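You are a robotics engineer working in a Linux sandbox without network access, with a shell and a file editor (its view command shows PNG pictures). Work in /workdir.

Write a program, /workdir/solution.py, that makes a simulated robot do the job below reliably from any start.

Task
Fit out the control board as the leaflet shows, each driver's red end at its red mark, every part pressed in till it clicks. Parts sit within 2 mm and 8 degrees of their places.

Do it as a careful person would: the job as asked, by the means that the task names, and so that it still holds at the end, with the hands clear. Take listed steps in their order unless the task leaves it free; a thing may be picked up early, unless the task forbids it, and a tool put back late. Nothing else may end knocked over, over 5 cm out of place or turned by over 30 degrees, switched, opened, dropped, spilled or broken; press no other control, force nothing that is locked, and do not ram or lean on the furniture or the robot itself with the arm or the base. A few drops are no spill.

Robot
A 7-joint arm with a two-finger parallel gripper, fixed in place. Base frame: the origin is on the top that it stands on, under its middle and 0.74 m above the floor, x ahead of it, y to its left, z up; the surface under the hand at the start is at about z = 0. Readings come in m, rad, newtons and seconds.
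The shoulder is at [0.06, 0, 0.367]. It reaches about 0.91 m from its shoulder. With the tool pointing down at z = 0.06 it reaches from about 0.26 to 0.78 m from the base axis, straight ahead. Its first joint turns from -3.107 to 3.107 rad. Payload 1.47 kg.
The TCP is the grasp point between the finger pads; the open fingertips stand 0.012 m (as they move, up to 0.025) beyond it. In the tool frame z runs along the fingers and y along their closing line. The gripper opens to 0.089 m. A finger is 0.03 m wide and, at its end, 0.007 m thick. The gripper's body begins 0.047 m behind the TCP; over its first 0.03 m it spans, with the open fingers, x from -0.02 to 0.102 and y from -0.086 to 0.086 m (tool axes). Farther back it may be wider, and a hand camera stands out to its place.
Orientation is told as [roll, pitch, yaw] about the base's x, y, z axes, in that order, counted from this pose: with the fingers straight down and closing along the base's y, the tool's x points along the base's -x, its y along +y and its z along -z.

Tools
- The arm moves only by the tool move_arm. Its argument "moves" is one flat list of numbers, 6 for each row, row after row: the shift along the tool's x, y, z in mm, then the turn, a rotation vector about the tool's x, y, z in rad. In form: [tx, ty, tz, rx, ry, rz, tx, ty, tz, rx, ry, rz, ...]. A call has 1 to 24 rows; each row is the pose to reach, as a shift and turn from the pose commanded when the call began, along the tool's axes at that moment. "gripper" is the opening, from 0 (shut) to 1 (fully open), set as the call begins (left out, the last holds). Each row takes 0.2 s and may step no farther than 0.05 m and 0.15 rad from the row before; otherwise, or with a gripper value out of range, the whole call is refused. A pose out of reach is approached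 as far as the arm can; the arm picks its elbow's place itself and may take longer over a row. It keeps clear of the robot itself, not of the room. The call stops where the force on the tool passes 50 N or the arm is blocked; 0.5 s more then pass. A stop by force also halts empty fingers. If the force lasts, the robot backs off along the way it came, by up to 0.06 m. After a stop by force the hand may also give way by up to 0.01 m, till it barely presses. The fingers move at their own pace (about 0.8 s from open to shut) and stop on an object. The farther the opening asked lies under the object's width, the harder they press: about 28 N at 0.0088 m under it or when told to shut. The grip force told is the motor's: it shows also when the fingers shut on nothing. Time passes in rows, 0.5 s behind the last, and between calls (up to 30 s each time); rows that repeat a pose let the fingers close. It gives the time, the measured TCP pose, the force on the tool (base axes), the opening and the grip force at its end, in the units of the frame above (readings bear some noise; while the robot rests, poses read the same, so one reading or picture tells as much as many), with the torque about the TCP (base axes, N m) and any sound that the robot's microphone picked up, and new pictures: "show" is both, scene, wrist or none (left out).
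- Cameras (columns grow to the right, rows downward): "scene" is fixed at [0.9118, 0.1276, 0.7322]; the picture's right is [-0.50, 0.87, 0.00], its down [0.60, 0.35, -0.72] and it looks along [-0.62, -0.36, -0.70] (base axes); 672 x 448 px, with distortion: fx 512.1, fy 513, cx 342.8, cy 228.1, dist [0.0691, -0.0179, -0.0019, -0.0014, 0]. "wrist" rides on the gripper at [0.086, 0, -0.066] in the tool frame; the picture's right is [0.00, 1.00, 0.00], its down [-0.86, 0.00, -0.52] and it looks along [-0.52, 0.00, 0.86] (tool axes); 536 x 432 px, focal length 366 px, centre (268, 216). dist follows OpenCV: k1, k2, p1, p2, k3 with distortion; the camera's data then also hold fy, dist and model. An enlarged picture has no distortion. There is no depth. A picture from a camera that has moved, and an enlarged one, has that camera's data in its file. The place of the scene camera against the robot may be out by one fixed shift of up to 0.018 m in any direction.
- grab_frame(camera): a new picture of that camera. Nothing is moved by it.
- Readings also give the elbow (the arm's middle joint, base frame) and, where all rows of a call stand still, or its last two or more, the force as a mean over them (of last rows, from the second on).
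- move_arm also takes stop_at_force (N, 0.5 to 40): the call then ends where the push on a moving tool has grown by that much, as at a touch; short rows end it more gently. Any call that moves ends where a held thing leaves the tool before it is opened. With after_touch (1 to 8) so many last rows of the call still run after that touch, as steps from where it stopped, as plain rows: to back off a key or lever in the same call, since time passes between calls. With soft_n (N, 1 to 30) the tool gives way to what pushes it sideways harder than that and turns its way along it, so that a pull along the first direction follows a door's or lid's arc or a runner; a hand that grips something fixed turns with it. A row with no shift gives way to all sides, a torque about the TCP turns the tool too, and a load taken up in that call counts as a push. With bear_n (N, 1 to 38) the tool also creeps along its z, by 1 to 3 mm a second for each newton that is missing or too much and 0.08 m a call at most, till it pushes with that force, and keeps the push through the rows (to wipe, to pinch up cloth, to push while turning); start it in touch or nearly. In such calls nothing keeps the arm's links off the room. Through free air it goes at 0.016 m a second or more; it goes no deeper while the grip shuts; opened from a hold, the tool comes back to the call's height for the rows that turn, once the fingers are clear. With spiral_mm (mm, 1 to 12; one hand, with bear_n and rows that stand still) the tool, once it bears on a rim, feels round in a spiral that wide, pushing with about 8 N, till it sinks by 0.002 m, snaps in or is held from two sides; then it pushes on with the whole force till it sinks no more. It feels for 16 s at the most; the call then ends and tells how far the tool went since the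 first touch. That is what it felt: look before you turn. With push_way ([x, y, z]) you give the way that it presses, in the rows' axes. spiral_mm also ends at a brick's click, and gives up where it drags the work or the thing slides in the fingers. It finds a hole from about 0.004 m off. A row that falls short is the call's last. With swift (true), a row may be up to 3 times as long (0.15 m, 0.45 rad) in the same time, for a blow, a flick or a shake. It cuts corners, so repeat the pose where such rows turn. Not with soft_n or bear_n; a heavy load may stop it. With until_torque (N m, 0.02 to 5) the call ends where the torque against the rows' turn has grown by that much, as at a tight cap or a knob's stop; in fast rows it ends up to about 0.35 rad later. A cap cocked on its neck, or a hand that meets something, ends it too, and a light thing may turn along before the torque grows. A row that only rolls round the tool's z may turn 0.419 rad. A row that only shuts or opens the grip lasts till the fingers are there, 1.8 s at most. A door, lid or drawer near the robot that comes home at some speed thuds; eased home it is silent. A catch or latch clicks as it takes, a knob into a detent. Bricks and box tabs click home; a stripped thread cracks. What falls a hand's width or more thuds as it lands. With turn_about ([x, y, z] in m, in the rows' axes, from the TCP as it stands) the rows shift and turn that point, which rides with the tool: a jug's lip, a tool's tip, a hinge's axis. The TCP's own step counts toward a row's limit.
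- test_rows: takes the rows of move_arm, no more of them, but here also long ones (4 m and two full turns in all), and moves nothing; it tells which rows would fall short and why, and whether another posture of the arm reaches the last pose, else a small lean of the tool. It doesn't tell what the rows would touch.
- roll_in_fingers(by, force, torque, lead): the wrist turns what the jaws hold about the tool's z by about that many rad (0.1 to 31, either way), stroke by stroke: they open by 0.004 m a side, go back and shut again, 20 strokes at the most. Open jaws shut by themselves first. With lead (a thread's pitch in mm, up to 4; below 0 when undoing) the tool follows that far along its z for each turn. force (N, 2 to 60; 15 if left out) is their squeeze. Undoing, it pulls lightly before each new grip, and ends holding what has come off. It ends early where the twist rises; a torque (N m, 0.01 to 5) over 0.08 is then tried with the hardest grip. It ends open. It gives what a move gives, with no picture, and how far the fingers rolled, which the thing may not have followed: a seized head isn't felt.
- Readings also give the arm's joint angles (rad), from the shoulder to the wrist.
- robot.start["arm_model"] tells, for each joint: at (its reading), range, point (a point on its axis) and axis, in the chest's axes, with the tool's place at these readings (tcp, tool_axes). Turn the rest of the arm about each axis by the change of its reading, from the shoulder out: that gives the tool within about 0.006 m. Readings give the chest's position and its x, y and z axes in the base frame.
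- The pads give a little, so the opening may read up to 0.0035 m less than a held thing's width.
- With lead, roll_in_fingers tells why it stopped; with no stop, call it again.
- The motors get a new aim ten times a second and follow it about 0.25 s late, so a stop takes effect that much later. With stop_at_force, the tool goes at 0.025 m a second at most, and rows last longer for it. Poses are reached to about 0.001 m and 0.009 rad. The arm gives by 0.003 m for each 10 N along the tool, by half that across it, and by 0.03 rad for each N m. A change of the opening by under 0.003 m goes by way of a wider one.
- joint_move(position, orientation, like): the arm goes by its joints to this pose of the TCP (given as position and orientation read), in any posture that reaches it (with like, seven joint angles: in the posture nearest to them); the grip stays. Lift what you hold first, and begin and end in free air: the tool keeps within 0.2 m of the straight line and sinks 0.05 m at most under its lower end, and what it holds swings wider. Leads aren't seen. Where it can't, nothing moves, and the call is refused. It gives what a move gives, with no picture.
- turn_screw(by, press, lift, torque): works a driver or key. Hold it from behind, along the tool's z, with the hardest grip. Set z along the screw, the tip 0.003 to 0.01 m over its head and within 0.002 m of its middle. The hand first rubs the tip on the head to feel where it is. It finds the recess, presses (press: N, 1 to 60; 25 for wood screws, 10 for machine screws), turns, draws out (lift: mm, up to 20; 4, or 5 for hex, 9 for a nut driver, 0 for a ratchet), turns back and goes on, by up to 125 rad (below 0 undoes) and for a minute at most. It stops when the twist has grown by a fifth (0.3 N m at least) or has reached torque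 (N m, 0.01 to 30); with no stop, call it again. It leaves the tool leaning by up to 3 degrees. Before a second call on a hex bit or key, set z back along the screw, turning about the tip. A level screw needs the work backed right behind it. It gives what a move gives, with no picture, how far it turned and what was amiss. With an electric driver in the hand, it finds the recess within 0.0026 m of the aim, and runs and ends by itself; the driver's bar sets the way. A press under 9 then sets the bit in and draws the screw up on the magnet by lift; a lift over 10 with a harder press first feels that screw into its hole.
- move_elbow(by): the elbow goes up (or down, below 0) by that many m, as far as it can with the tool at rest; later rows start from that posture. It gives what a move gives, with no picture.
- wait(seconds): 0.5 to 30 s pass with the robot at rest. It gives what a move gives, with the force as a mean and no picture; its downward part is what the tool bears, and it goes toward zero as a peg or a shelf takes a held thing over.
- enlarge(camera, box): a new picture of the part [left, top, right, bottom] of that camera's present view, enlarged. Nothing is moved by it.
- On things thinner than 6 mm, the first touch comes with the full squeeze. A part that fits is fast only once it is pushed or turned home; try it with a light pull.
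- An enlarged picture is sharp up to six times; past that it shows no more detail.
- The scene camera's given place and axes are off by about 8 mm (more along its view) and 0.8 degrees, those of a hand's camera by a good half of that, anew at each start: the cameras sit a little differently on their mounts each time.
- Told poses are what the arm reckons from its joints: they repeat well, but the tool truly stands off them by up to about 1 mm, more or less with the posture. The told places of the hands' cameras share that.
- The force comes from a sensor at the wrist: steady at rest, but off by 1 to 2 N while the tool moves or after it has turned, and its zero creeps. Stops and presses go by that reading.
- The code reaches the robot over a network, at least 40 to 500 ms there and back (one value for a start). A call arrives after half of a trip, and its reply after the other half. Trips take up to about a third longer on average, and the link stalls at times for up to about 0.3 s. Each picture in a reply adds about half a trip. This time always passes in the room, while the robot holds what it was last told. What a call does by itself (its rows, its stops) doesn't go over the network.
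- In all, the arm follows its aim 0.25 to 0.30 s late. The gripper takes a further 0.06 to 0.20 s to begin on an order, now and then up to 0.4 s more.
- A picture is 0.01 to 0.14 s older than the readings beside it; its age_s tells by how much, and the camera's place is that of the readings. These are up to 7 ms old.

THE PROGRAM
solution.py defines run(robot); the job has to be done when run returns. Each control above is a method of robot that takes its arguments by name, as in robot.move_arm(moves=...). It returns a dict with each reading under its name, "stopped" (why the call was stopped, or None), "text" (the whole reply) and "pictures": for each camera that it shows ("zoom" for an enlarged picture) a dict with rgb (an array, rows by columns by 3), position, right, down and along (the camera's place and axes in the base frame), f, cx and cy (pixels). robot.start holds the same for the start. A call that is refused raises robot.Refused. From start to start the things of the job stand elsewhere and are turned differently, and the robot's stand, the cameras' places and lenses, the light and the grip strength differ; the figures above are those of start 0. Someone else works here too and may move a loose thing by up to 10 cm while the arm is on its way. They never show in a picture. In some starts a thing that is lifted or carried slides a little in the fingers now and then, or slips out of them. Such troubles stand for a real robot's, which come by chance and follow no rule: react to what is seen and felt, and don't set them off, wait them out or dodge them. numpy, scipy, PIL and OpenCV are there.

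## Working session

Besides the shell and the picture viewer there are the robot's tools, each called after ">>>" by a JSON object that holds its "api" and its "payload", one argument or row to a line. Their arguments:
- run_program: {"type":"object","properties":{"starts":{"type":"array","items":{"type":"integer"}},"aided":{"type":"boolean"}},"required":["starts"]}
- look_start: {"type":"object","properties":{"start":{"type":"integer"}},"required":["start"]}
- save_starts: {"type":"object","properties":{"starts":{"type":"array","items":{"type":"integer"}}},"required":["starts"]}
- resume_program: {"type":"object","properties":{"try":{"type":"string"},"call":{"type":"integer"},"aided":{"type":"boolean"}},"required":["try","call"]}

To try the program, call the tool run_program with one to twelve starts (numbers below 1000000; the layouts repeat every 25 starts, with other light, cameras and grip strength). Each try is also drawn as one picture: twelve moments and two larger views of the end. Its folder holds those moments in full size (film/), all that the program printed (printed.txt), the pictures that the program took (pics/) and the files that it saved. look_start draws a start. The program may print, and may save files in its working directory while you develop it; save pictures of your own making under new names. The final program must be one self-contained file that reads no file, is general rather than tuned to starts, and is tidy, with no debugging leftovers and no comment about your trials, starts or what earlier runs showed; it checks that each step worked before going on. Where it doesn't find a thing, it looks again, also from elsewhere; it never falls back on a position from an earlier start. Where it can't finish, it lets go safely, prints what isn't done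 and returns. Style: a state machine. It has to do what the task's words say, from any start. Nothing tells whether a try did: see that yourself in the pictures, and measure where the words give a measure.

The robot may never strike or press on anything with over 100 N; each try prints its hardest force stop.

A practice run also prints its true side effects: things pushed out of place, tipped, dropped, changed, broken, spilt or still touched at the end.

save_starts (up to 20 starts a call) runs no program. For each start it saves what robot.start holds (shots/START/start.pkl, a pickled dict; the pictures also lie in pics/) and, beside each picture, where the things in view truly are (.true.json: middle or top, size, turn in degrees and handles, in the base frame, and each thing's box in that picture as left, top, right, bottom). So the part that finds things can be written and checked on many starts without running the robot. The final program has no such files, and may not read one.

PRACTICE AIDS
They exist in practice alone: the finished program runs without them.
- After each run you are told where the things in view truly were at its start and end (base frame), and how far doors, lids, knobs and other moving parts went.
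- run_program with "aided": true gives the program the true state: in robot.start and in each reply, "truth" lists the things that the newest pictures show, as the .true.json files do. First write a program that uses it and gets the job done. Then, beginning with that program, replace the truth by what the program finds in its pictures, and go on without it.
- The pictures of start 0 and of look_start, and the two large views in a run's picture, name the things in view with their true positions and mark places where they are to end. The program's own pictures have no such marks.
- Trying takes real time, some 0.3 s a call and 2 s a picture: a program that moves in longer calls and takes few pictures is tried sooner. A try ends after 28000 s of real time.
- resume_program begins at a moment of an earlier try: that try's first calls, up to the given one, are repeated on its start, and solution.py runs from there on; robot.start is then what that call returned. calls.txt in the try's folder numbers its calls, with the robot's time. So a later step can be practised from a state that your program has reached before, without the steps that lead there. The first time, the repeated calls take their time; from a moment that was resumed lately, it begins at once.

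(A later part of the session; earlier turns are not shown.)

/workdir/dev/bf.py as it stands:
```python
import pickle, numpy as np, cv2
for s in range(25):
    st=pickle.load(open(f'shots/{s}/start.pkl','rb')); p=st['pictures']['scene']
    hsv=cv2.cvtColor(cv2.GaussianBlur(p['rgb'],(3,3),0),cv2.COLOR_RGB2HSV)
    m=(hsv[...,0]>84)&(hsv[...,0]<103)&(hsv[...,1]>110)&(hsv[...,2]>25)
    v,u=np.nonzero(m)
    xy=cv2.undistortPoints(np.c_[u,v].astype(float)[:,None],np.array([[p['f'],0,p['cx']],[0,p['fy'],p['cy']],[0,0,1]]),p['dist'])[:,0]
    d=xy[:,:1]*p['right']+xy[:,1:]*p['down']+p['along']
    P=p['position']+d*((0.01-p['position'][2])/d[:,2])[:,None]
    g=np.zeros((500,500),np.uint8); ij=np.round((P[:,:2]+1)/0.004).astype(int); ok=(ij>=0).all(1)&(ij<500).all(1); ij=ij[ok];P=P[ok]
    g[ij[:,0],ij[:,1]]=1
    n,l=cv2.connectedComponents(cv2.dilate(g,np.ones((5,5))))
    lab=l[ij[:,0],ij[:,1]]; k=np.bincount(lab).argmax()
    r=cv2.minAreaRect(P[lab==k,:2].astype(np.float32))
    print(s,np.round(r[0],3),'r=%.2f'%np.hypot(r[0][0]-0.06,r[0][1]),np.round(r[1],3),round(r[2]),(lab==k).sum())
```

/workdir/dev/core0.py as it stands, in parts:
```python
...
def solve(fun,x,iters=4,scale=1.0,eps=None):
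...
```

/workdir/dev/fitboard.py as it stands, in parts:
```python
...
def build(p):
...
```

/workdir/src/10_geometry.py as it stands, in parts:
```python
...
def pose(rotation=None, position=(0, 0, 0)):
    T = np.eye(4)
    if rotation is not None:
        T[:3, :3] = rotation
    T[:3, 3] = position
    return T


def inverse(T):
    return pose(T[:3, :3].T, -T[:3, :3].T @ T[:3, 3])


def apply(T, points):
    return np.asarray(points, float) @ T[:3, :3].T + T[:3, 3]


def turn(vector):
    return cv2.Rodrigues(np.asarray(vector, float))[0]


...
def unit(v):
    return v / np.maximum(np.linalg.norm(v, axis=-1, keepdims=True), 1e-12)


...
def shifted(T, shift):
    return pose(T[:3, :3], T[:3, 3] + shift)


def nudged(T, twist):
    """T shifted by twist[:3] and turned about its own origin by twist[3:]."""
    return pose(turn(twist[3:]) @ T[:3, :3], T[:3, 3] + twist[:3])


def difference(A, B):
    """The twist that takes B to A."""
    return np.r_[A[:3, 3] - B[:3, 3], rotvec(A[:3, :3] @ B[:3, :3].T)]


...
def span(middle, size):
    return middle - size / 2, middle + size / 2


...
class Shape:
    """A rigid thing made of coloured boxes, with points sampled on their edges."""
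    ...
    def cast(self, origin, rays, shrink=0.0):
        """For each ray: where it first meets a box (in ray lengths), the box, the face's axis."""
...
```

View /workdir/tmp/a.png

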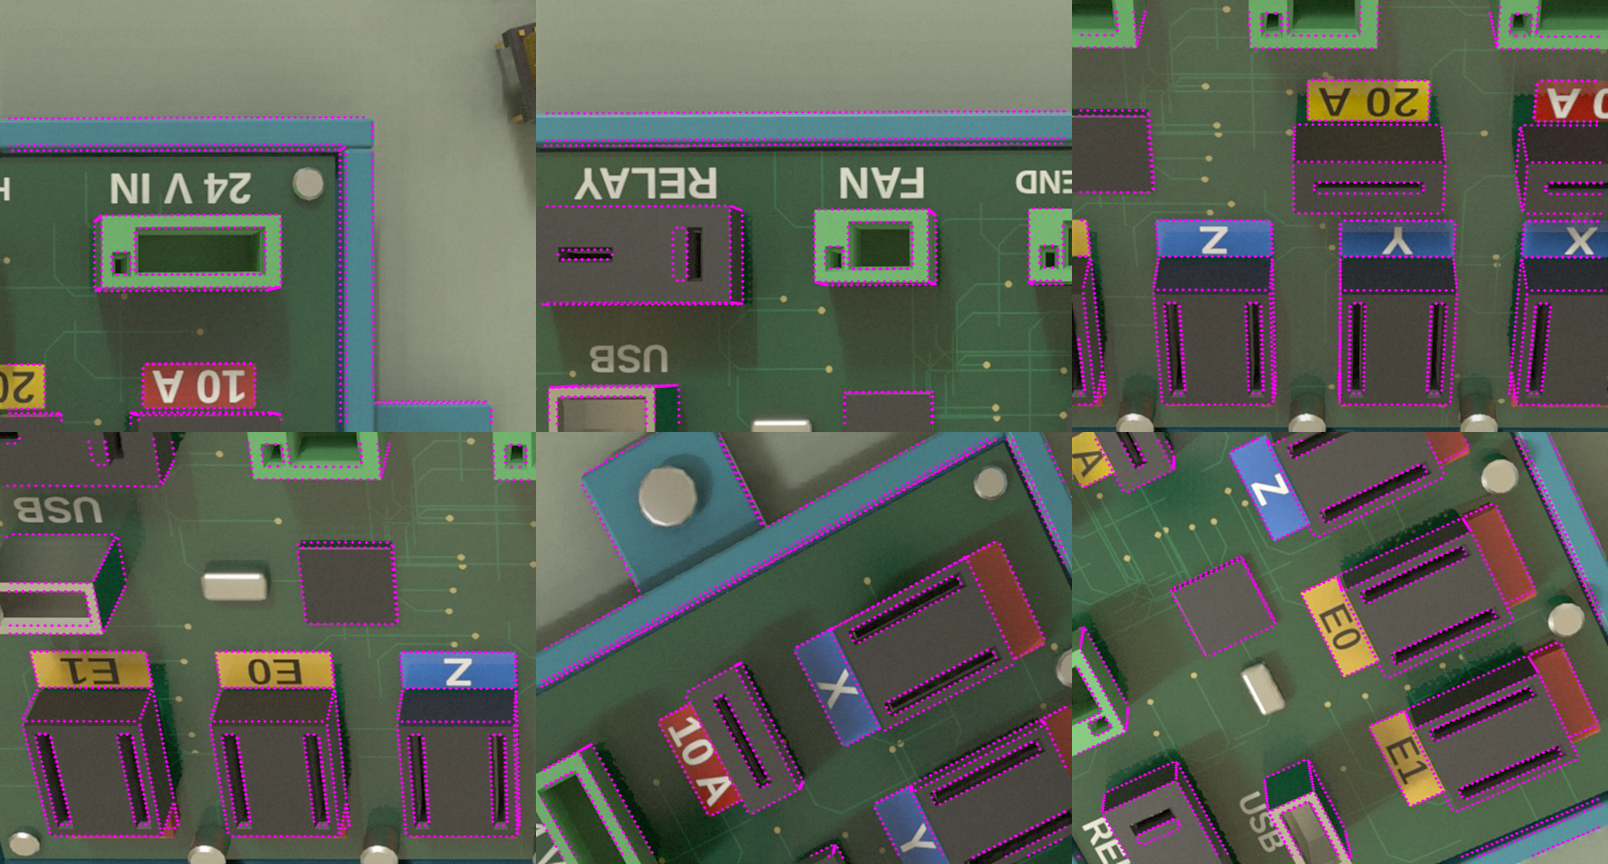

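```bash
cd /workdir; cat > src/20_models.py <<'E'
# ----------------------------------------------------------------------------
# What the things look like.
# ----------------------------------------------------------------------------

# Hue and its tolerance (degrees), range of saturation, range of brightness,
# all after the picture has been balanced on the table top.
LOOKS = {
    "none": (0, 400, 9, 9, 9, 9),
    "blue": (220, 19, 0.45, 9, 0.04, 9),
    "gold": (38, 18, 0.52, 9, 0.08, 9),
    "red": (2, 14, 0.45, 9, 0.10, 9),
    "yellow": (47, 11, 0.55, 9, 0.15, 9),
    "green": (122, 23, 0.34, 9, 0.10, 9),
    "orange": (24, 12, 0.58, 9, 0.12, 9),
    "purple": (278, 28, 0.30, 9, 0.08, 9),
    "teal": (193, 13, 0.40, 9, 0.10, 9),
    "pcb": (125, 45, 0.24, 9, -9, 0.50),
    "white": (0, 400, -9, 0.25, 0.58, 9),
    "black": (0, 400, -9, 0.32, -9, 0.30),
    "metal": (0, 400, -9, 0.45, -9, 9),
    "grey": (0, 400, -9, 0.10, 0.25, 0.85),
}
MATERIALS = list(LOOKS)
LOOK_TABLE = np.array(list(LOOKS.values()), np.float32)
COLOURED = (LOOK_TABLE[:, 1] < 30)
TABLE_COLOUR = np.array([0.47, 0.50, 0.41], np.float32)

FILM = 0.02   # thickness given to prints and labels


def driver_boxes(sink, pcb):
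    boxes = [box(sink, 11.0, (-8.5, 5.5), (4.1, 6.4)),
             box(pcb, 15.2, (-10.15, 6.65), (2.5, 4.1), 0.15), box("red", 15.2, (6.65, 10.15), (2.5, 4.1), 0.15)]
    boxes += [box(sink, 11.0, span(-1.5 + (k - 2.5) * 2.56, 1.15), (6.4, 17.1), 0.1) for k in range(6)]
    for x in (-6.35, 6.35):
        boxes.append(box("black", span(x, 2.5), 20.3, (0, 2.5), 0.15))
        boxes += [box("gold", span(x, 0.7), span((k - 3.5) * 2.54, 0.7), (-6.0, 0)) for k in range(8)]
    return boxes


def fuse_boxes(colour):
    return [box(colour, 19.1, 4.0, (0, 10.3), 0.4), box(colour, 19.1, 5.0, (10.3, 12.1), 0.4),
            box("metal", span(-4.65, 5.2), 0.65, (-6.5, 0)), box("metal", span(4.65, 5.2), 0.65, (-6.5, 0))]


def plug_boxes(poles):
    half = 1.5 + 2.54 * poles
    boxes = [box("green", 2 * half, 15.0, (0, 12.0), 0.4), box("green", (1.2 - half, half - 4.0), 5.4, (-8.0, 0), 0.3),
             box("green", (half - 1.5, half - 0.2), (0.9, 2.7), (-8.0, 0), 0.3)]
    for k in range(poles):
        x = (k - (poles - 1) / 2) * 5.08
        boxes.append(box("black", span(x, 3.4), span(2.0, 4.0), (12.0, 12.0 + FILM)))
    return boxes


def relay_boxes():
    return [box("orange", 29.0, 13.0, (0, 15.7), 0.6), box("metal", span(-10.0, 0.8), 6.3, (-7.5, 0)),
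            box("metal", span(7.0, 6.3), 0.8, (-7.5, 0))]


def stick_boxes():
    return [box("purple", 18.0, 9.0, (0, 34.0), 2.0), box("metal", 12.0, 4.5, (-10.0, 0))]

E
cat > src/30_vision.py <<'E'
# ----------------------------------------------------------------------------
# Vision: pictures, and fitting the shapes to them.
# ----------------------------------------------------------------------------


def ramp(x, width):
    return np.clip(0.5 + x / width, 0, 1)


def likeness(hsv, material):
    """How much pixels look like a material (an index, or an array of them), from 0 to 1."""
    hue, spread, s0, s1, v0, v1 = np.moveaxis(LOOK_TABLE[material], -1, 0)
    h, s, v = np.moveaxis(hsv, -1, 0)
    return (ramp(spread - np.abs((h - hue + 180) % 360 - 180), 8) * ramp(np.minimum(s - s0, s1 - s), 0.12)
            * ramp(v - v0, 0.06) * ramp(v1 - v, 0.12))


def to_hsv(image):
    return cv2.cvtColor(np.maximum(image, 1e-3), cv2.COLOR_RGB2HSV)


class View:
    """A picture with the pose of its camera (x right, y down, z ahead)."""

    def __init__(self, picture, correction=None, gains=1.0):
        self.rgb, self.gains = picture["rgb"], gains
        self.height, self.width = self.rgb.shape[:2]
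        u, _, vt = np.linalg.svd(np.column_stack([picture[k] for k in ("right", "down", "along")]))
        self.told = pose(u @ vt, 1000 * np.asarray(picture["position"]))
        self.T = self.told if correction is None else self.told @ correction
        self.f, self.centre = picture["f"], np.array([picture["cx"], picture["cy"]]) - 0.5
        self.hiding = []   # (shape, pose) of known things that may hide others
        self.blurred = {}

    @property
    def eye(self):
        return self.T[:3, 3]

    def image(self, blur=0.7):
        if blur not in self.blurred:
            self.blurred[blur] = cv2.GaussianBlur(self.rgb * np.float32(self.gains / 255), (0, 0), blur)
        return self.blurred[blur]

    def sample(self, uv, blur=0.7):
        uv = uv.astype(np.float32)
        return cv2.remap(self.image(blur), uv[..., 0], uv[..., 1], cv2.INTER_LINEAR, borderMode=cv2.BORDER_REPLICATE)

    def project(self, points):
        local = (points - self.eye) @ self.T[:3, :3]
        return self.centre + self.f * local[..., :2] / np.maximum(local[..., 2:], 1.0)

    def rays(self, uv):
        xy = (uv - self.centre) / self.f
        return np.concatenate([xy, np.ones_like(xy[..., :1])], -1) @ self.T[:3, :3].T

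    def on_level(self, uv, z):
        rays = self.rays(np.asarray(uv, float))
        return self.eye + rays * ((z - self.eye[2]) / np.minimum(rays[..., 2:], -1e-3))

    def shows(self, uv, margin=0):
        return ((uv >= margin) & (uv <= [self.width - 1 - margin, self.height - 1 - margin])).all(-1)

    def scale_at(self, point):
        """Pixels to the mm."""
        return self.f / max((point - self.eye) @ self.T[:3, 2], 1.0)

    def hidden_from(self, rays):
        """How far along each ray a known thing begins to hide the rest."""
        depth = np.full(len(rays), np.inf)
        for shape, T in self.hiding:
            depth = np.minimum(depth, shape.cast(apply(inverse(T), self.eye), rays @ T[:3, :3])[0])
        return depth


class Edges:
    """The edge points of a shape that a view should show, and where the picture has them."""

    def __init__(self, shape, T, view, limit=500):
        self.view, self.shape = view, shape
        eye = apply(inverse(T), view.eye)
        sight = unit(eye - shape.edge)
        facing1, facing2 = (sight * shape.side1).sum(1) > 0, (sight * shape.side2).sum(1) > 0
        index = np.flatnonzero((facing1 | facing2) & view.shows(view.project(apply(T, shape.edge)), 4))
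        if len(index) > 2 * limit:
            index = index[np.linspace(0, len(index) - 1, 2 * limit).astype(int)]
        index = index[shape.cast(eye, shape.edge[index] - eye, 0.03)[0] > 1]
        index = index[view.hidden_from(apply(T, shape.edge[index]) - view.eye) > 1]
        points, outward = shape.edge[index], shape.side1[index] + shape.side2[index]
        across = unit(np.cross(shape.along[index], sight[index]))
        across *= np.where((across * outward).sum(1) < 0, -1, 1)[:, None]
        step = across * 1.5 / view.scale_at(T[:3, 3])
        faces = []
        for side in (-step, step):
            depth, hit, axis = shape.cast(eye, points + side - eye)
            faces.append(np.where(np.isfinite(depth), 3 * shape.material[hit] + axis, 0))
        keep = faces[0] != faces[1]
        crease = (facing1 & facing2)[index, None]
        self.rounding = (np.where(crease, unit(outward), across) - outward)[keep]
        self.index, self.across = index[keep], across[keep]
        self.inner, self.outer = faces[0][keep] // 3, faces[1][keep] // 3
        self.points = points[keep] + self.rounding * shape.bevel[shape.edge_box[self.index], None]

    def search(self, T, reach):
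        """Look across each edge, up to reach mm to both sides, for the best step of colour."""
        view, rows = self.view, np.arange(len(self.index))
        uv = view.project(apply(T, self.points))
        tangent = unit(view.project(apply(T, self.points + 0.1 * self.shape.along[self.index])) - uv)
        normal = tangent[:, ::-1] * [-1, 1]
        normal *= np.sign(((view.project(apply(T, self.points + 0.1 * self.across)) - uv) * normal).sum(1))[:, None]
        self.reach = max(reach * view.scale_at(T[:3, 3]), 1.5)
        pitch = 0.5 if self.reach < 7 else 1.0
        offsets = pitch * np.arange(-math.ceil(self.reach / pitch) - 5, math.ceil(self.reach / pitch) + 6)
        line = uv[:, None] + offsets[:, None] * normal[:, None]
        profile = sum(view.sample(line + k * tangent[:, None]) for k in (-1.5, 0, 1.5)) / 3
        slope = np.linalg.norm(profile[:, 2:] - profile[:, :-2], axis=2)[:, 3:-3] / (2 * pitch)
        hsv = to_hsv(profile)
        inside = likeness(hsv, self.inner[:, None]) - likeness(hsv, self.outer[:, None])
        agreement = np.clip(inside[:, :-10] - inside[:, 10:], -0.2, 1)
        peak = slope[:, 1:-1] * (slope[:, 1:-1] >= np.maximum(slope[:, 2:], slope[:, :-2]))
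        offsets = offsets[5:-5]
        merit = np.sqrt(peak) * (0.3 + agreement) * np.exp(-(offsets / self.reach) ** 2)
        best = merit.argmax(1)
        a, b, c = (slope[rows, best + k] for k in range(3))
        self.miss = offsets[best] + pitch * np.clip(0.5 * (a - c) / np.minimum(a - 2 * b + c, -1e-9), -0.5, 0.5)
        self.found, self.normal = uv + self.miss[:, None] * normal, normal
        self.strength = np.clip(peak[rows, best] / 0.012 - 0.4, 0, 1)
        self.weight = self.strength * (0.25 + 0.75 * np.maximum(agreement[rows, best], 0))
        self.weight *= np.where(self.inner == self.outer, 0.5, 1)

    def linearised(self, T):
        """Residuals in pixels, and their derivatives by a twist of the shape."""
        view, points = self.view, apply(T, self.points)
        local = (points - view.eye) @ view.T[:3, :3]
        xy = local[:, :2] / local[:, 2:]
        gradient = (np.c_[self.normal, -(self.normal * xy).sum(1)] * view.f / local[:, 2:]) @ view.T[:3, :3].T
        residual = ((view.centre + view.f * xy - self.found) * self.normal).sum(1)
        return residual, np.c_[gradient, np.cross(points - T[:3, 3], gradient)]


def stiffness(shift, twist, axes=None):
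    """The weight matrix of a prior with these standard deviations (along the given axes)."""
    axes = np.kron(np.eye(2), np.eye(3) if axes is None else axes)
    return axes @ np.diag(1 / np.r_[np.broadcast_to(shift, 3), np.broadcast_to(twist, 3)] ** 2) @ axes.T


def fit_edges(shape, T, views, prior, reaches, anchor=None, limit=500):
    """Move a shape till its edges lie on those in the views. Gives the pose, its weight matrix
    and the share of the edges that were found in place."""
    anchor = T if anchor is None else anchor
    weight, support = prior, 0.0
    for reach in reaches:
        sets = [e for e in (Edges(shape, T, view, limit) for view in views) if len(e.index) > 5]
        if not sets:
            break
        for edges in sets:
            edges.search(T, reach)
        residual, jacobian = (np.concatenate(x) for x in zip(*(e.linearised(T) for e in sets)))
        trust = np.concatenate([e.weight for e in sets])
        scale = np.concatenate([np.full(len(e.index), max(e.reach / 4, 0.5)) for e in sets])
        offset, step = difference(T, anchor), np.zeros(6)
        for widen in (3, 2, 1.5, 1, 1, 1):
            w = 0.1 * trust / ((widen * scale) ** 2 + (residual + jacobian @ step) ** 2)
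            weight = (jacobian.T * w) @ jacobian + prior
            step = -np.linalg.solve(weight, (jacobian.T * w) @ residual + prior @ offset)
        T = nudged(T, step)
        counts = np.concatenate([np.where(e.inner == e.outer, 0.3, 1) for e in sets])
        close = np.exp(-((residual + jacobian @ step) / np.maximum(2 * scale, 1.5)) ** 2)
        support = np.average(close * np.concatenate([e.strength for e in sets]), weights=counts)
    return T, weight, support


class Patch:
    """A square of a view about a point, resampled, for comparing areas of colour with a shape."""

    def __init__(self, view, middle, radius, cell):
        self.view, self.middle, self.cell = view, middle, cell
        self.pitch = cell * view.scale_at(middle)
        steps = np.arange(-round(radius / cell), round(radius / cell) + 1) * self.pitch
        self.uv = view.project(middle) + np.stack(np.meshgrid(steps, steps), -1)
        self.hsv = to_hsv(view.sample(self.uv, max(0.7, round(0.8 * self.pitch) / 2)))
        self.rays = view.rays(self.uv)
        self.hidden = view.hidden_from(self.rays.reshape(-1, 3)).reshape(self.uv.shape[:2])
        self.usable = view.shows(self.uv) & (self.hidden > (middle - view.eye) @ view.T[:3, 2])
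        self.maps = {}

    def likeness(self, material):
        if material not in self.maps:
            self.maps[material] = likeness(self.hsv, material)
        return self.maps[material]

    def draw(self, shape, T):
        """The materials that the shape would show: a window of the patch, and its labels."""
        cells = (self.view.project(apply(T, shape.corners.reshape(-1, 3))) - self.uv[0, 0]) / self.pitch
        x0, y0 = np.clip(np.floor(cells.min(0)), 0, len(self.uv) - 1).astype(int)
        x1, y1 = np.clip(np.ceil(cells.max(0)), 0, len(self.uv) - 1).astype(int) + 1
        window = np.s_[y0:y1, x0:x1]
        depth, hit, _ = shape.cast(apply(inverse(T), self.view.eye), self.rays[window].reshape(-1, 3) @ T[:3, :3])
        seen = np.isfinite(depth) & (depth < self.hidden[window].ravel())
        return window, np.where(seen, shape.material[hit], 0).reshape(y1 - y0, x1 - x0)

    def gain(self, material, colours):
        """What each cell speaks for showing this material rather than the background."""
        key = (material, colours)
        if key not in self.maps:
            claimed = np.max([self.likeness(c) for c in colours], axis=0)
            own = self.likeness(material)
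            if COLOURED[material]:
                gain = own + claimed - 1
            elif MATERIALS[material] == "metal":
                gain = 0 * own
            else:
                gain = 0.6 * own * (1 - claimed) - 0.3
            self.maps[key] = (gain * self.usable).astype(np.float32)
        return self.maps[key]

    def slide(self, shape, T, colours):
        """Slide the shape over the patch to where it suits best. Gives its merit and pose."""
        window, labels = self.draw(shape, T)
        total = sum(cv2.matchTemplate(self.gain(m, colours), (labels == m).astype(np.float32), cv2.TM_CCORR)
                    for m in set(shape.material))
        _, merit, _, (x, y) = cv2.minMaxLoc(total)
        shift = self.view.T[:3, :2] @ [x - window[1].start, y - window[0].start] * self.cell
        return merit * self.cell ** 2, shifted(T, shift)

    def compare(self, shape, T, colours):
        """The merit of a pose (mm^2), and how well the area of the shape's own colour is matched (0 to 1)."""
        window, labels = self.draw(shape, T)
        merit = sum(self.gain(m, colours)[window][labels == m].sum() for m in set(shape.material))
        own = ((labels == colours[0]) & self.usable[window]).astype(np.uint8)
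        near = cv2.dilate(np.pad(own, 6), np.ones((13, 13), np.uint8)) > 0
        seen = np.pad(self.likeness(colours[0]) * self.usable, 6)
        seen = seen[window[0].start:window[0].stop + 12, window[1].start:window[1].stop + 12]
        other = np.pad((labels != colours[0]) & (labels > 0), 6)
        common = (seen * np.pad(own, 6)).sum()
        return merit * self.cell ** 2, common / max(own.sum() + (seen * (near & ~other)).sum() - common, 1)

E
cat > dev/fitparts.py <<'E'
for f in ('10_geometry','20_models','30_vision'): exec(open(f'/workdir/src/{f}.py').read())
import pickle,time,sys
S15=pickle.load(open('runs/006_start15/shots.pkl','rb')); S0=pickle.load(open('runs/005_start0/shots.pkl','rb'))
p,Tb,E,D,df=pickle.load(open('tmp/board_fit.pkl','rb'))
def gains(S): return TABLE_COLOUR/np.median(np.concatenate([s['pic']['rgb'].reshape(-1,3)[::50] for s in S]),0)*255
def draw(view,shape,T,k=1,C=380):
    im=cv2.resize((255*(view.rgb/255.)**.7).astype('u1'),None,fx=k,fy=k,interpolation=cv2.INTER_CUBIC)
    e=Edges(shape,T,view,5000)
    for p in (view.project(apply(T,e.points))+.5)*k-.5: cv2.circle(im,tuple(int(round(v*16)) for v in p),12,(255,0,255),-1,cv2.LINE_AA,4)
    return im[(216-C//2)*k:(216+C//2)*k,(268-C//2)*k:(268+C//2)*k]
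UPS=[np.eye(3),turn(EX*np.pi/2),turn(-EX*np.pi/2),turn(EY*np.pi/2),turn(-EY*np.pi/2)]
def find(shape,views,mid):
    col=tuple(m for m in dict.fromkeys(shape.material) if COLOURED[m]); out=[]
    P=Patch(views[0],mid,shape.radius+8,0.7)
    for U in UPS:
        for y in np.arange(0,360,10)*DEG:
            R=turn(EZ*y)@U; out.append(P.slide(shape,pose(R,mid-R@shape.middle),col))
    out.sort(key=lambda o:-o[0]); res=[]
    for m,T in out[:14]:
        Ts=[]; tot=0
        for v in views:
            Q=Patch(v,apply(T,shape.middle),shape.radius+8,0.3); T1=Q.slide(shape,T,col)[1]
            T1,_,sup=fit_edges(shape,T1,[v],stiffness(1,0.1),(1,.6,.3,.2)); Ts.append(T1); tot+=Q.compare(shape,T1,col)[0]+100*sup
        res.append((tot,Ts))
    res.sort(key=lambda o:-o[0]); print([round(r[0]) for r in res]); return res[0][1]
if __name__=='__main__':
    g15,g0=gains(S15[49:]),gains(S0); print(g15,g0)
    jobs={'relay':(relay_boxes(),S15[49:53],[565,-143,15]),'wide':(plug_boxes(4),S15[53:57],[568,-100,8]),'fuse':(fuse_boxes('yellow'),S15[57:61],[408,-245,2]),
      'narl':(plug_boxes(2),S15[61:65],[480,-269,8]),'nar':(plug_boxes(2),S15[65:69],[312,-248,10]),
      'drvlie':(driver_boxes('blue','white'),S0[0:4],[434,-238,7]),'extr':(driver_boxes('gold','black'),S0[4:8],[475,-245,12]),'axis':(driver_boxes('blue','white'),S0[12:16],[421,-397,12]),'stick':(stick_boxes(),S0[8:12],[482,-343,27])}
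    out={}; ims=[]
    for k,(B,S,mid) in jobs.items():
        is15=S[0]['tag'] in('relay','wide','fuse','narl','nar')
        V=[View(s['pic'],E if is15 else None,g15 if is15 else g0) for s in S]; sh=Shape(B,0.7); t=time.time()
        Ts=find(sh,V,np.array(mid,float)); out[k]=(V,Ts); print(k,time.time()-t)
        ims.append(cv2.resize(draw(V[2],sh,Ts[2]),(300,300)))
    pickle.dump(out,open('tmp/parts_init.pkl','wb'))
    cv2.imwrite('tmp/a.png',np.vstack([np.hstack(ims[:5]),np.hstack(ims[5:]+ims[:1])])[:,:,::-1])
E
python3 dev/fitparts.py
```

```text
[1.08954545 1.07142857 1.14890109] [1.13066037 1.12831858 1.07783504]
[1709, 1707, 1706, 1704, 1704, 1653, 1618, 1595, 1594, 1583, 1566, 1530, 1446, 1427]
relay 1.896533489227295
[2144, 2118, 2064, 1854, 1832, 1809, 1714, 1677, 1668, 1636, 1578, 1567, 1545, 1475]
wide 1.3842229843139648
[1175, 1175, 1167, 1167, 1166, 1166, 1037, 1037, 1010, 1010, 991, 991, 768, 768]
fuse 1.3077025413513184
[1250, 1245, 1095, 1076, 1030, 1010, 989, 959, 941, 898, 890, 862, 860, 796]
narl 1.3798577785491943
[1219, 1218, 1215, 1067, 941, 933, 810, 795, 785, 779, 764, 759, 758, 704]
nar 1.4299328327178955
[879, 646, 627, 580, 506, 479, 438, 346, 318, 293, 152, -82, -85, -108]
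drvlie 3.3365085124969482
[1400, 1249, 1048, 894, 892, 708, 656, 633, 583, 581, 459, 449, 447, 393]
extr 2.690699577331543
[1241, 1230, 851, 814, 691, 645, 543, 539, 289, 287, 284, 257, 230, 207]
axis 3.6191508769989014
[1456, 1456, 1448, 1448, 1377, 1377, 1191, 1191, 1166, 1166, 1063, 1063, 1020, 1016]
stick 1.619464635848999
```

View /workdir/tmp/a.png

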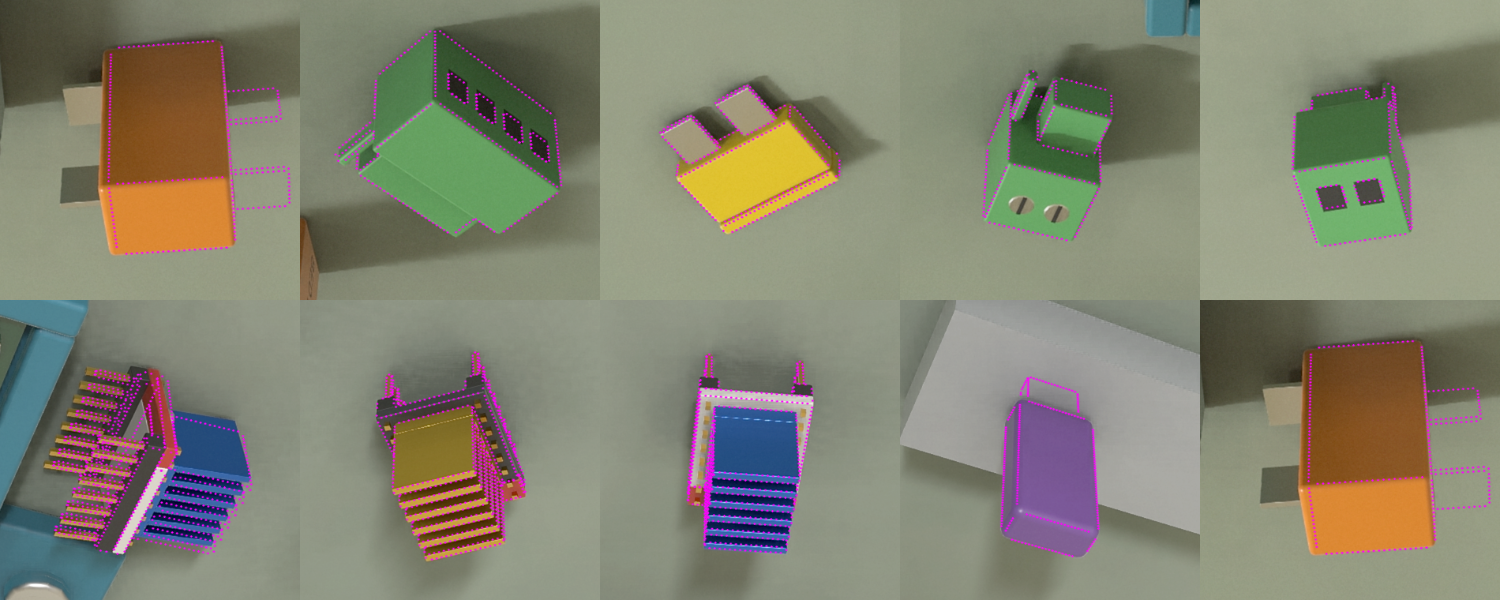

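```bash
cd /workdir; cat > dev/fitdims.py <<'E'
__name__='x'
exec(open('/workdir/dev/fitparts.py').read())
def solve(fun,x,scale):
    r,w0=fun(x); J=np.stack([(fun(x+e*1e-3)[0]-r)/1e-3 for e in np.eye(len(x))],1); n=len(w0); dx=np.zeros(len(x))
    for _ in range(6):
        w=np.ones(len(r)); w[:n]=w0/(1+((r+J@dx)[:n]/scale)**2)
        dx=-np.linalg.solve((J.T*w)@J+1e-6*np.eye(len(x)),(J.T*w)@r)
    return x+dx,(r+J@dx)[:n]
def tw(x): return np.r_[x[:3],x[3:]/30]
def fitdims(build,P0,items,fixed=(),wd=8,reaches=(1.2,1,.8,.6,.5,.4,.3,.3,.2,.2)):
    keys=list(P0); n=len(keys); p0=np.array([P0[k] for k in keys],float)
    nv=sum(len(V) for _,V,_ in items); x=np.r_[p0,np.zeros(6*len(items)+3*nv)]
    def un(x):
        p=type('o',(),dict(zip(keys,x[:n]))); D=x[n+6*len(items):].reshape(-1,3); out=[]; j=0
        for i,(arg,V,T) in enumerate(items):
            B=build(p,arg); T1=nudged(T,tw(x[n+6*i:n+6*i+6]))
            for v in V: out.append((B,v,shifted(T1,D[j]))); j+=1
        return out,D
    for reach in reaches:
        ES=[]
        for B,v,T in un(x)[0]:
            e=Edges(Shape(B,0.5),T,v,5000); e.search(T,reach); ES.append(e)
        def fun(x):
            out,D=un(x); r=[]
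            for e,(B,v,T) in zip(ES,out):
                lo=np.array([b[1] for b in B]);hi=np.array([b[2] for b in B]);bv=np.array([b[3] for b in B]);k=e.shape.edge_box[e.index]
                e.points=lo[k]+e.shape.share[e.index]*(hi-lo)[k]+e.rounding*bv[k,None]; r.append(e.linearised(T)[0])
            return np.concatenate(r+[(x[:n]-p0)*np.where([k in fixed for k in keys],3000,1.0),D.ravel()*wd,x[n:n+6*len(items)]*.1]),np.concatenate([e.weight for e in ES])
        x,r=solve(fun,x,max(.6,reach*3))
    print('med',np.median(abs(r)).round(2),{k:round(float(v),2) for k,v in zip(keys,x[:n])})
    out,D=un(x); j=0
    for arg,V,T in items:
        sh=Shape(out[j][0]); print('  lowest z',apply(out[j][2],sh.corners.reshape(-1,3))[:,2].min().round(2),'mid',apply(out[j][2],sh.middle).round(1),'axes z',out[j][2][2,:3].round(3)); j+=len(V)
    return [draw(v,Shape(B,0.7),T) for B,v,T in out]
def plug(p,poles):
    h=p.h+2.54*poles
    B=[box('green',2*h,p.d,(0,p.t),p.b),box('green',(p.t0-h,h-p.t1),span(p.ty,p.tw),(-p.L,0),p.b2),box('green',(h-p.k0,h-p.k1),(p.y0,p.y1),(-p.L2,0),p.b2)]
    return B+[box('black',span((k-(poles-1)/2)*5.08+p.sx,p.sw),span(p.sy,p.sl),(p.t,p.t+FILM)) for k in range(poles)]
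def fuse(p,_): return [box('yellow',p.w,p.d,(0,p.z1),p.b),box('yellow',p.w2,p.d2,(p.z1,p.z2),p.b)]+[box('metal',span(s*p.bx,p.bw),p.bt,(-p.L,0)) for s in(-1,1)]
def relay(p,_): return [box('orange',p.w,p.d,(0,p.t),p.b),box('metal',span(p.x1,p.bt),p.bw,(-p.L,0)),box('metal',span(p.x2,p.bw),p.bt,(-p.L,0))]
def stick(p,_): return [box('purple',p.w,p.d,(0,p.t),p.b)]
def driver(p,a):
    sink,pcb=a
    B=[box(sink,p.sw,span(p.sy,5*p.fp+p.ft),(p.s0,p.s1)),box(pcb,p.w,(-p.l/2,p.ry),(p.h,p.p1),p.b),box('red',p.w,(p.ry,p.l/2),(p.h,p.p1),p.b)]
    B+=[box(sink,p.sw,span(p.sy+(k-2.5)*p.fp,p.ft),(p.s1,p.s2),.1) for k in range(6)]
    for x in (-p.px,p.px):
        B.append(box('black',span(x,p.hw),p.hl,(0,p.h),p.b)); B+=[box('gold',span(x,p.pw),span((k-3.5)*2.54,p.pw),(-p.L,0)) for k in range(8)]
    return B
if len(sys.argv)>1:
  I=pickle.load(open('tmp/parts_init.pkl','rb')); ims=[]
  o=fitdims(plug,dict(h=1.5,d=15,t=12,b=.4,t0=1.2,t1=4,ty=0,tw=5.4,L=8,b2=.3,k0=1.5,k1=.2,y0=.9,y1=2.7,L2=8,sx=0,sw=3.4,sy=2,sl=4),[(4,I['wide'][0],I['wide'][1][2]),(2,I['narl'][0],I['narl'][1][2]),(2,I['nar'][0],I['nar'][1][2])]); ims+=[o[1],o[7]]
  o=fitdims(fuse,dict(w=19.1,w2=19.1,d=4,d2=5,z1=10.3,z2=12.1,b=.4,bx=4.65,bw=5.2,bt=.65,L=6.5),[(0,I['fuse'][0],I['fuse'][1][2])]); ims+=[o[0],o[3]]
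  T=I['relay'][1][2]@pose(turn(EX*np.pi),(0,0,15.7))
  o=fitdims(relay,dict(w=29,d=13,t=15.7,b=.6,x1=-10,x2=7,bt=.8,bw=6.3,L=7.5),[(0,I['relay'][0],T)]); ims+=[o[1],o[3]]
  # start 0: calibrate roughly from the per-view poses
  names=['extr','axis','stick']
  def f(x):
    E0=nudged(np.eye(4),np.r_[x[:3],x[3:6]/100]); r=[]
    for i,k in enumerate(names):
        for v,T in zip(*I[k]): r.append((v.told@E0@inverse(v.told)@T)[:3,3]-I[k][1][0][:3,3]-x[6+3*i:9+3*i])
    return np.r_[np.ravel(r),x[:6]*.05]
  x=least_squares(f,np.zeros(15),loss='soft_l1',f_scale=.3).x; E0=nudged(np.eye(4),np.r_[x[:3],x[3:6]/100]); print(x[:6])
  def cal(k,j):
    for v in I[k][0]: v.T=v.told@E0
    v=I[k][0][j]; return v.told@E0@inverse(v.told)@I[k][1][j]
  Tl=cal('drvlie',0); Tl=fit_edges(Shape(driver_boxes('blue','white')),Tl,I['drvlie'][0],stiffness(2,.2),(2,1.5,1,1,.6,.6,.4))[0]
  o=fitdims(driver,dict(sw=11,sy=-1.5,fp=2.56,ft=1.15,s0=4.1,s1=6.4,s2=17.1,w=15.2,l=20.3,ry=6.65,h=2.5,p1=4.1,b=.15,px=6.35,hw=2.5,hl=20.3,pw=.7,L=6),[(('gold','black'),I['extr'][0],cal('extr',2)),(('blue','white'),I['axis'][0],cal('axis',2)),(('blue','white'),I['drvlie'][0],Tl)],wd=2,fixed=('px',)); ims+=[o[3],o[8],o[10]]
  o=fitdims(stick,dict(w=18,d=9,t=34,b=2),[(0,I['stick'][0],cal('stick',2))],wd=20); ims+=[o[2]]
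  cv2.imwrite('tmp/a.png',np.vstack([np.hstack(ims[:5]),np.hstack(ims[5:])])[:,:,::-1])
E
python3 dev/fitdims.py go
```

```text
med 0.31 {'h': 1.5, 'd': 15.05, 't': 12.04, 'b': 0.63, 't0': 1.04, 't1': 3.8, 'ty': 0.56, 'tw': 5.92, 'L': 7.45, 'b2': 0.29, 'k0': 1.68, 'k1': 0.19, 'y0': 1.44, 'y1': 3.7, 'L2': 7.35, 'sx': 0.0, 'sw': 3.3, 'sy': 1.66, 'sl': 4.5}
  lowest z -1.01 mid [569.1 -98.5   6.6] axes z [-0.003  1.     0.004]
  lowest z -0.92 mid [ 481.6 -267.7    6.7] axes z [-0.002 -1.    -0.004]
  lowest z -1.1 mid [ 313.6 -247.     8.7] axes z [ 0.005 -0.006  1.   ]
med 0.33 {'w': 18.89, 'w2': 18.93, 'd': 4.33, 'd2': 5.27, 'z1': 10.01, 'z2': 12.24, 'b': 0.48, 'bx': 4.62, 'bw': 5.24, 'bt': 0.28, 'L': 6.48}
  lowest z -0.86 mid [ 409.  -244.     1.6] axes z [0.004 1.    0.029]
med 0.45 {'w': 28.39, 'd': 12.86, 't': 16.89, 'b': 0.22, 'x1': -8.68, 'x2': 6.68, 'bt': -0.03, 'bw': 2.71, 'L': 5.79}
  lowest z -0.58 mid [ 566.  -141.6   13.7] axes z [-1.     0.004 -0.003]
[ 1.83521214  5.9240665   2.71532945  3.59883933 -0.84184541  4.20634465]
med 0.51 {'sw': 10.98, 'sy': -1.63, 'fp': 2.59, 'ft': 1.01, 's0': 4.17, 's1': 6.0, 's2': 17.24, 'w': 15.22, 'l': 20.3, 'ry': 6.6, 'h': 2.52, 'p1': 4.08, 'b': 0.02, 'px': 6.35, 'hw': 2.47, 'hl': 20.21, 'pw': 0.77, 'L': 6.11}
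  lowest z 1.7 mid [ 476.1 -244.7   13.5] axes z [-0.005 -0.015  1.   ]
  lowest z 2.27 mid [ 421.1 -397.1   14.1] axes z [-0.001 -0.015  1.   ]
  lowest z 1.21 mid [ 435.5 -237.     8.9] axes z [-1.     0.012 -0.025]
med 0.61 {'w': 17.65, 'd': 8.84, 't': 34.08, 'b': 1.32}
  lowest z 14.69 mid [ 481.8 -342.3   31.8] axes z [-0.001  0.02   1.   ]
```

View /workdir/tmp/a.png

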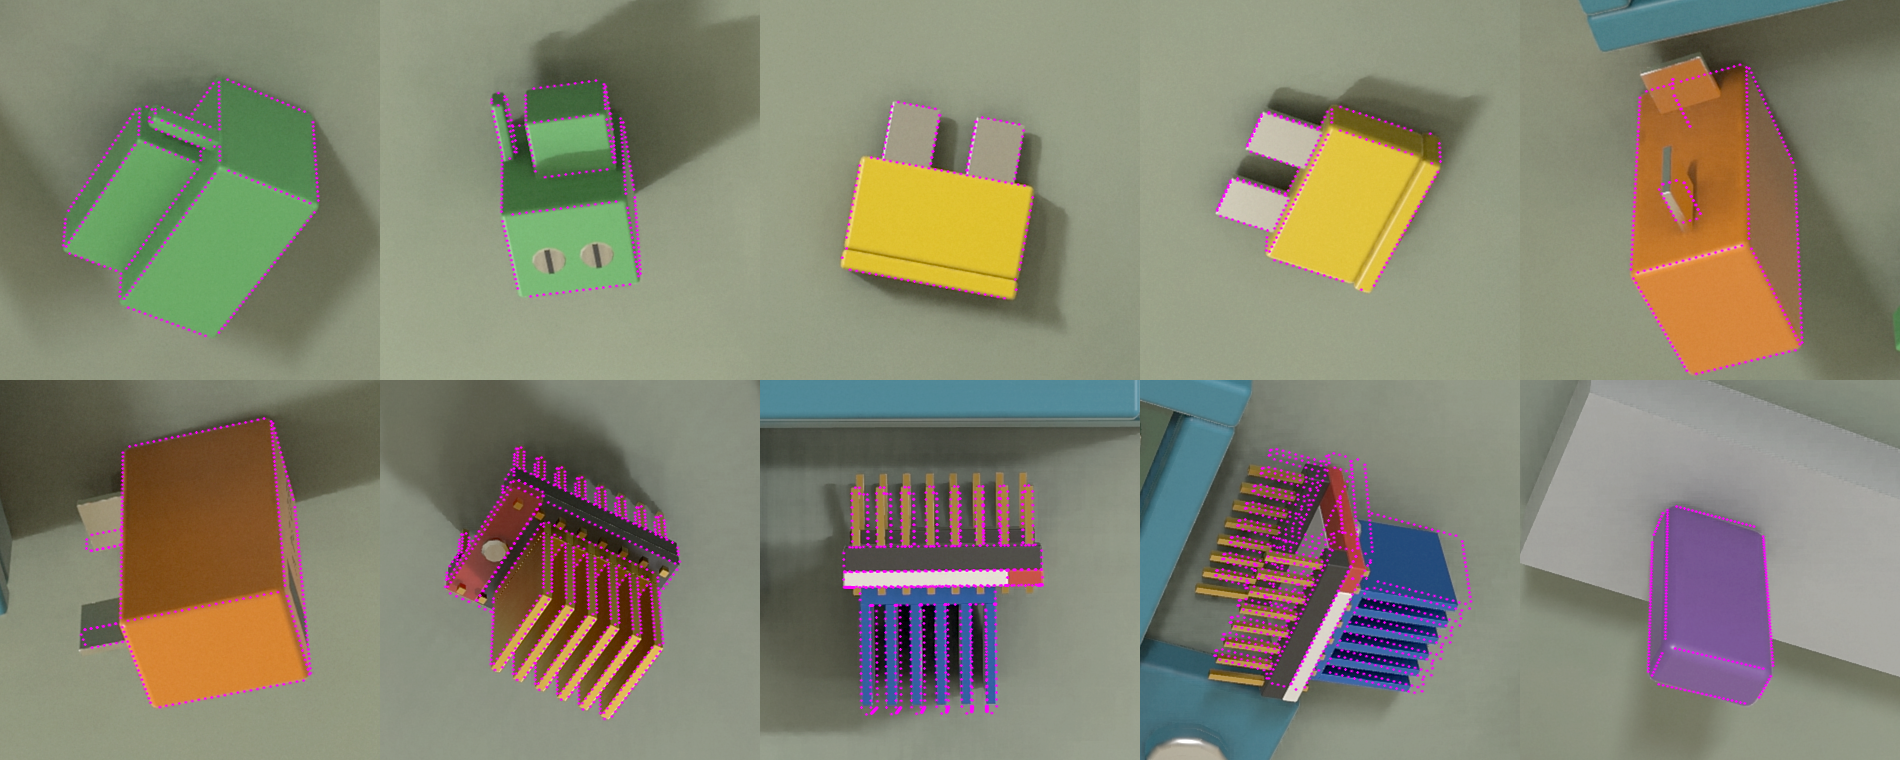

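```bash
cd /workdir
python3 - <<'E'
import pickle,numpy as np,cv2,json
def bp(s,uv,z):
    p=pickle.load(open(f'shots/{s}/start.pkl','rb'))['pictures']['scene']
    xy=cv2.undistortPoints(np.array(uv,float)[:,None],np.array([[p['f'],0,p['cx']],[0,p['fy'],p['cy']],[0,0,1]]),p['dist'])[:,0]
    d=xy[:,:1]*p['right']+xy[:,1:]*p['down']+p['along']
    return (p['position']+d*((z-p['position'][2])/d[:,2])[:,None]).round(3)
print('plate0',bp(0,[(414,181),(461,116),(624,160),(598,241),(492,181),(596,160)],0.1))
print('plate1',bp(1,[(162,202),(281,336),(152,447),(188,308)],0.1))
print('plate4',bp(4,[(444,149),(570,142),(664,242),(498,255),(503,180)],0.1))
print('plate16',bp(16,[(393,197),(510,178),(657,246),(512,321),(466,230)],0.1))
print('plate18',bp(18,[(110,221),(211,410),(115,355)],0.1))
Rz=lambda a:np.array([[np.cos(a),np.sin(a),0],[-np.sin(a),np.cos(a),0],[0,0,1]])
print('table1',(bp(1,[(565,57),(605,415),(370,52),(0,392),(171,126),(361,128)],0)-[.311,.075,0])@Rz(-np.pi/4).T)
print('table10',(bp(10,[(403,78),(670,200),(400,445),(100,195),(212,253),(367,157)],0)-[.532,-.142,0])@Rz(-np.pi/4).T)
print('leaf10 top',(bp(10,[(124,87),(311,16)],0.265)-[.532,-.142,0])@Rz(-np.pi/4).T)
print('leaf0',bp(0,[(180,260),(298,150),(109,229)],0),bp(0,[(78,121),(243,31)],0.265))
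B={}
import subprocess
for l in subprocess.getoutput('python3 dev/bf.py').split('\n'):
    a=l.replace('[',' ').replace(']',' ').split(); B[int(a[0])]=np.array([float(a[1]),float(a[2]),0])
for s in range(25):
    T=[t for k in (s,s+25) if k<30 for c in('scene','wrist') for t in json.load(open(f'shots/{k}/pics/000_{c}.true.json'))['things']]
    y=[t['yaw'] for t in T if 'stick' in t['name'] or 'leaflet' in t['name']]; ya={13:-45,2:-45}.get(s,round(y[-1]/45)*45); R=Rz(np.radians(ya))
    P=np.array([R@(t['centre']-B[s]) for t in T if not any(k in t['name'] for k in('rack','leaf','gear','pull','wheel'))])
    L=[((R@(t['centre']-B[s]))[:2].round(2),t['yaw']-ya) for t in T if 'leaflet' in t['name']][:1]
    print(s,ya,'base',(R@([.06,0,0]-B[s]))[:2].round(2),'u',P[:,0].min().round(2),P[:,0].max().round(2),'v',P[:,1].min().round(2),P[:,1].max().round(2),L)
E
```

```text
plate0 [[ 0.161 -0.141  0.1  ]
 [-0.106 -0.145  0.1  ]
 [-0.107  0.198  0.1  ]
 [ 0.156  0.198  0.1  ]
 [ 0.086 -0.009  0.1  ]
 [-0.08   0.15   0.1  ]]
plate1 [[ 0.143  0.213  0.1  ]
 [ 0.142 -0.131  0.1  ]
 [-0.122 -0.121  0.1  ]
 [ 0.055  0.019  0.1  ]]
plate4 [[ 0.167 -0.145  0.1  ]
 [-0.104 -0.134  0.1  ]
 [-0.106  0.209  0.1  ]
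 [ 0.175  0.204  0.1  ]
 [ 0.087 -0.012  0.1  ]]
plate16 [[ 0.124 -0.146  0.1  ]
 [-0.142 -0.088  0.1  ]
 [-0.216  0.203  0.1  ]
 [ 0.136  0.218  0.1  ]
 [ 0.057  0.011  0.1  ]]
plate18 [[ 0.116  0.207  0.1  ]
 [ 0.126 -0.144  0.1  ]
 [ 0.041 -0.001  0.1  ]]
table1 [[ 0.63003214  0.40517219  0.        ]
 [ 0.61589001 -0.37405949  0.        ]
 [ 0.17889802  0.41082904  0.        ]
 [-0.490025   -0.36415999  0.        ]
 [-0.26162951  0.19940411  0.        ]
 [ 0.16122035  0.20930361  0.        ]]
table10 [[ 0.64417428  0.43628488  0.        ]
 [ 0.64983113 -0.2920351   0.        ]
 [-0.11172287 -0.34082547  0.        ]
 [-0.19162594  0.42214275  0.        ]
 [-0.11101576  0.13222897  0.        ]
 [ 0.30617724  0.19869701  0.        ]]
leaf10 top [[-0.14212846  0.27506454  0.265     ]
 [ 0.28072139  0.35001786  0.265     ]]
leaf0 [[ 0.486 -0.475  0.   ]
 [ 0.072 -0.478  0.   ]
 [ 0.492 -0.657  0.   ]] [[ 0.49  -0.61   0.265]
 [ 0.076 -0.594  0.265]]
0 -180 base [ 0.29 -0.28] u -0.29 0.39 v -0.21 0.14 [(array([0.08, 0.28]), 1.0)]
1 -45 base [-0.12 -0.23] u -0.36 0.38 v -0.13 0.17 [(array([-0.06,  0.3 ]), 2.0)]
2 -45 base [-0.29 -0.15] u -0.2 0.41 v -0.2 0.14 [(array([0.16, 0.28]), -1.0)]
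3 -90 base [ 0.23 -0.17] u -0.36 0.36 v -0.05 0.26 [(array([0.01, 0.34]), 0.0)]
4 -135 base [ 0.36 -0.21] u -0.37 0.43 v -0.23 0.17 [(array([-0.04,  0.23]), 7.0)]
5 -90 base [-0.44 -0.16] u -0.31 0.33 v -0.22 0.19 []
6 -135 base [ 0.25 -0.16] u -0.34 0.39 v -0.15 0.21 []
7 -90 base [ 0.32 -0.2 ] u -0.3 0.21 v -0.2 0.24 [(array([-0.01,  0.31]), -1.0)]
8 -90 base [ 0.25 -0.2 ] u -0.24 0.39 v -0.05 0.18 [(array([-0.01,  0.31]), -1.0)]
9 -135 base [ 0.3  -0.23] u -0.35 0.39 v -0.14 0.16 []
10 -45 base [-0.43 -0.23] u -0.32 0.3 v -0.25 0.2 []
11 -45 base [-0.32 -0.13] u -0.37 0.37 v -0.24 0.15 [(array([0.09, 0.26]), -13.0)]
12 -45 base [-0.29 -0.23] u -0.33 0.36 v -0.15 0.17 [(array([0.08, 0.28]), 3.0)]
13 -45 base [-0.4  -0.24] u -0.3 0.42 v -0.16 0.14 [(array([0.06, 0.27]), 0.0)]
14 -90 base [ 0.17 -0.19] u -0.34 0.33 v -0.15 0.16 [(array([-0.08,  0.3 ]), -4.0)]
15 -45 base [-0.36 -0.16] u -0.26 0.44 v -0.16 0.16 [(array([0.04, 0.32]), 3.0)]
16 -135 base [ 0.13 -0.22] u -0.26 0.47 v -0.11 0.2 [(array([0.09, 0.29]), -2.0)]
17 -90 base [-0.36 -0.19] u -0.54 0.34 v -0.11 0.17 []
18 -45 base [-0.27 -0.21] u -0.37 0.4 v -0.1 0.15 []
19 -90 base [ 0.37 -0.22] u -0.26 0.36 v -0.18 0.18 []
20 -45 base [-0.48 -0.16] u -0.36 0.14 v -0.2 0.16 [(array([-0.02,  0.31]), -1.0)]
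21 -45 base [-0.42 -0.16] u -0.37 0.34 v -0.16 0.18 [(array([-0.05,  0.28]), 1.0)]
22 -45 base [-0.42 -0.25] u -0.24 0.22 v -0.16 0.18 [(array([0.06, 0.28]), 1.0)]
23 -90 base [-0.42 -0.11] u -0.28 0.26 v -0.22 0.21 [(array([-0.01,  0.3 ]), 2.0)]
24 -135 base [ 0.35 -0.17] u -0.33 0.2 v -0.16 0.2 []
```

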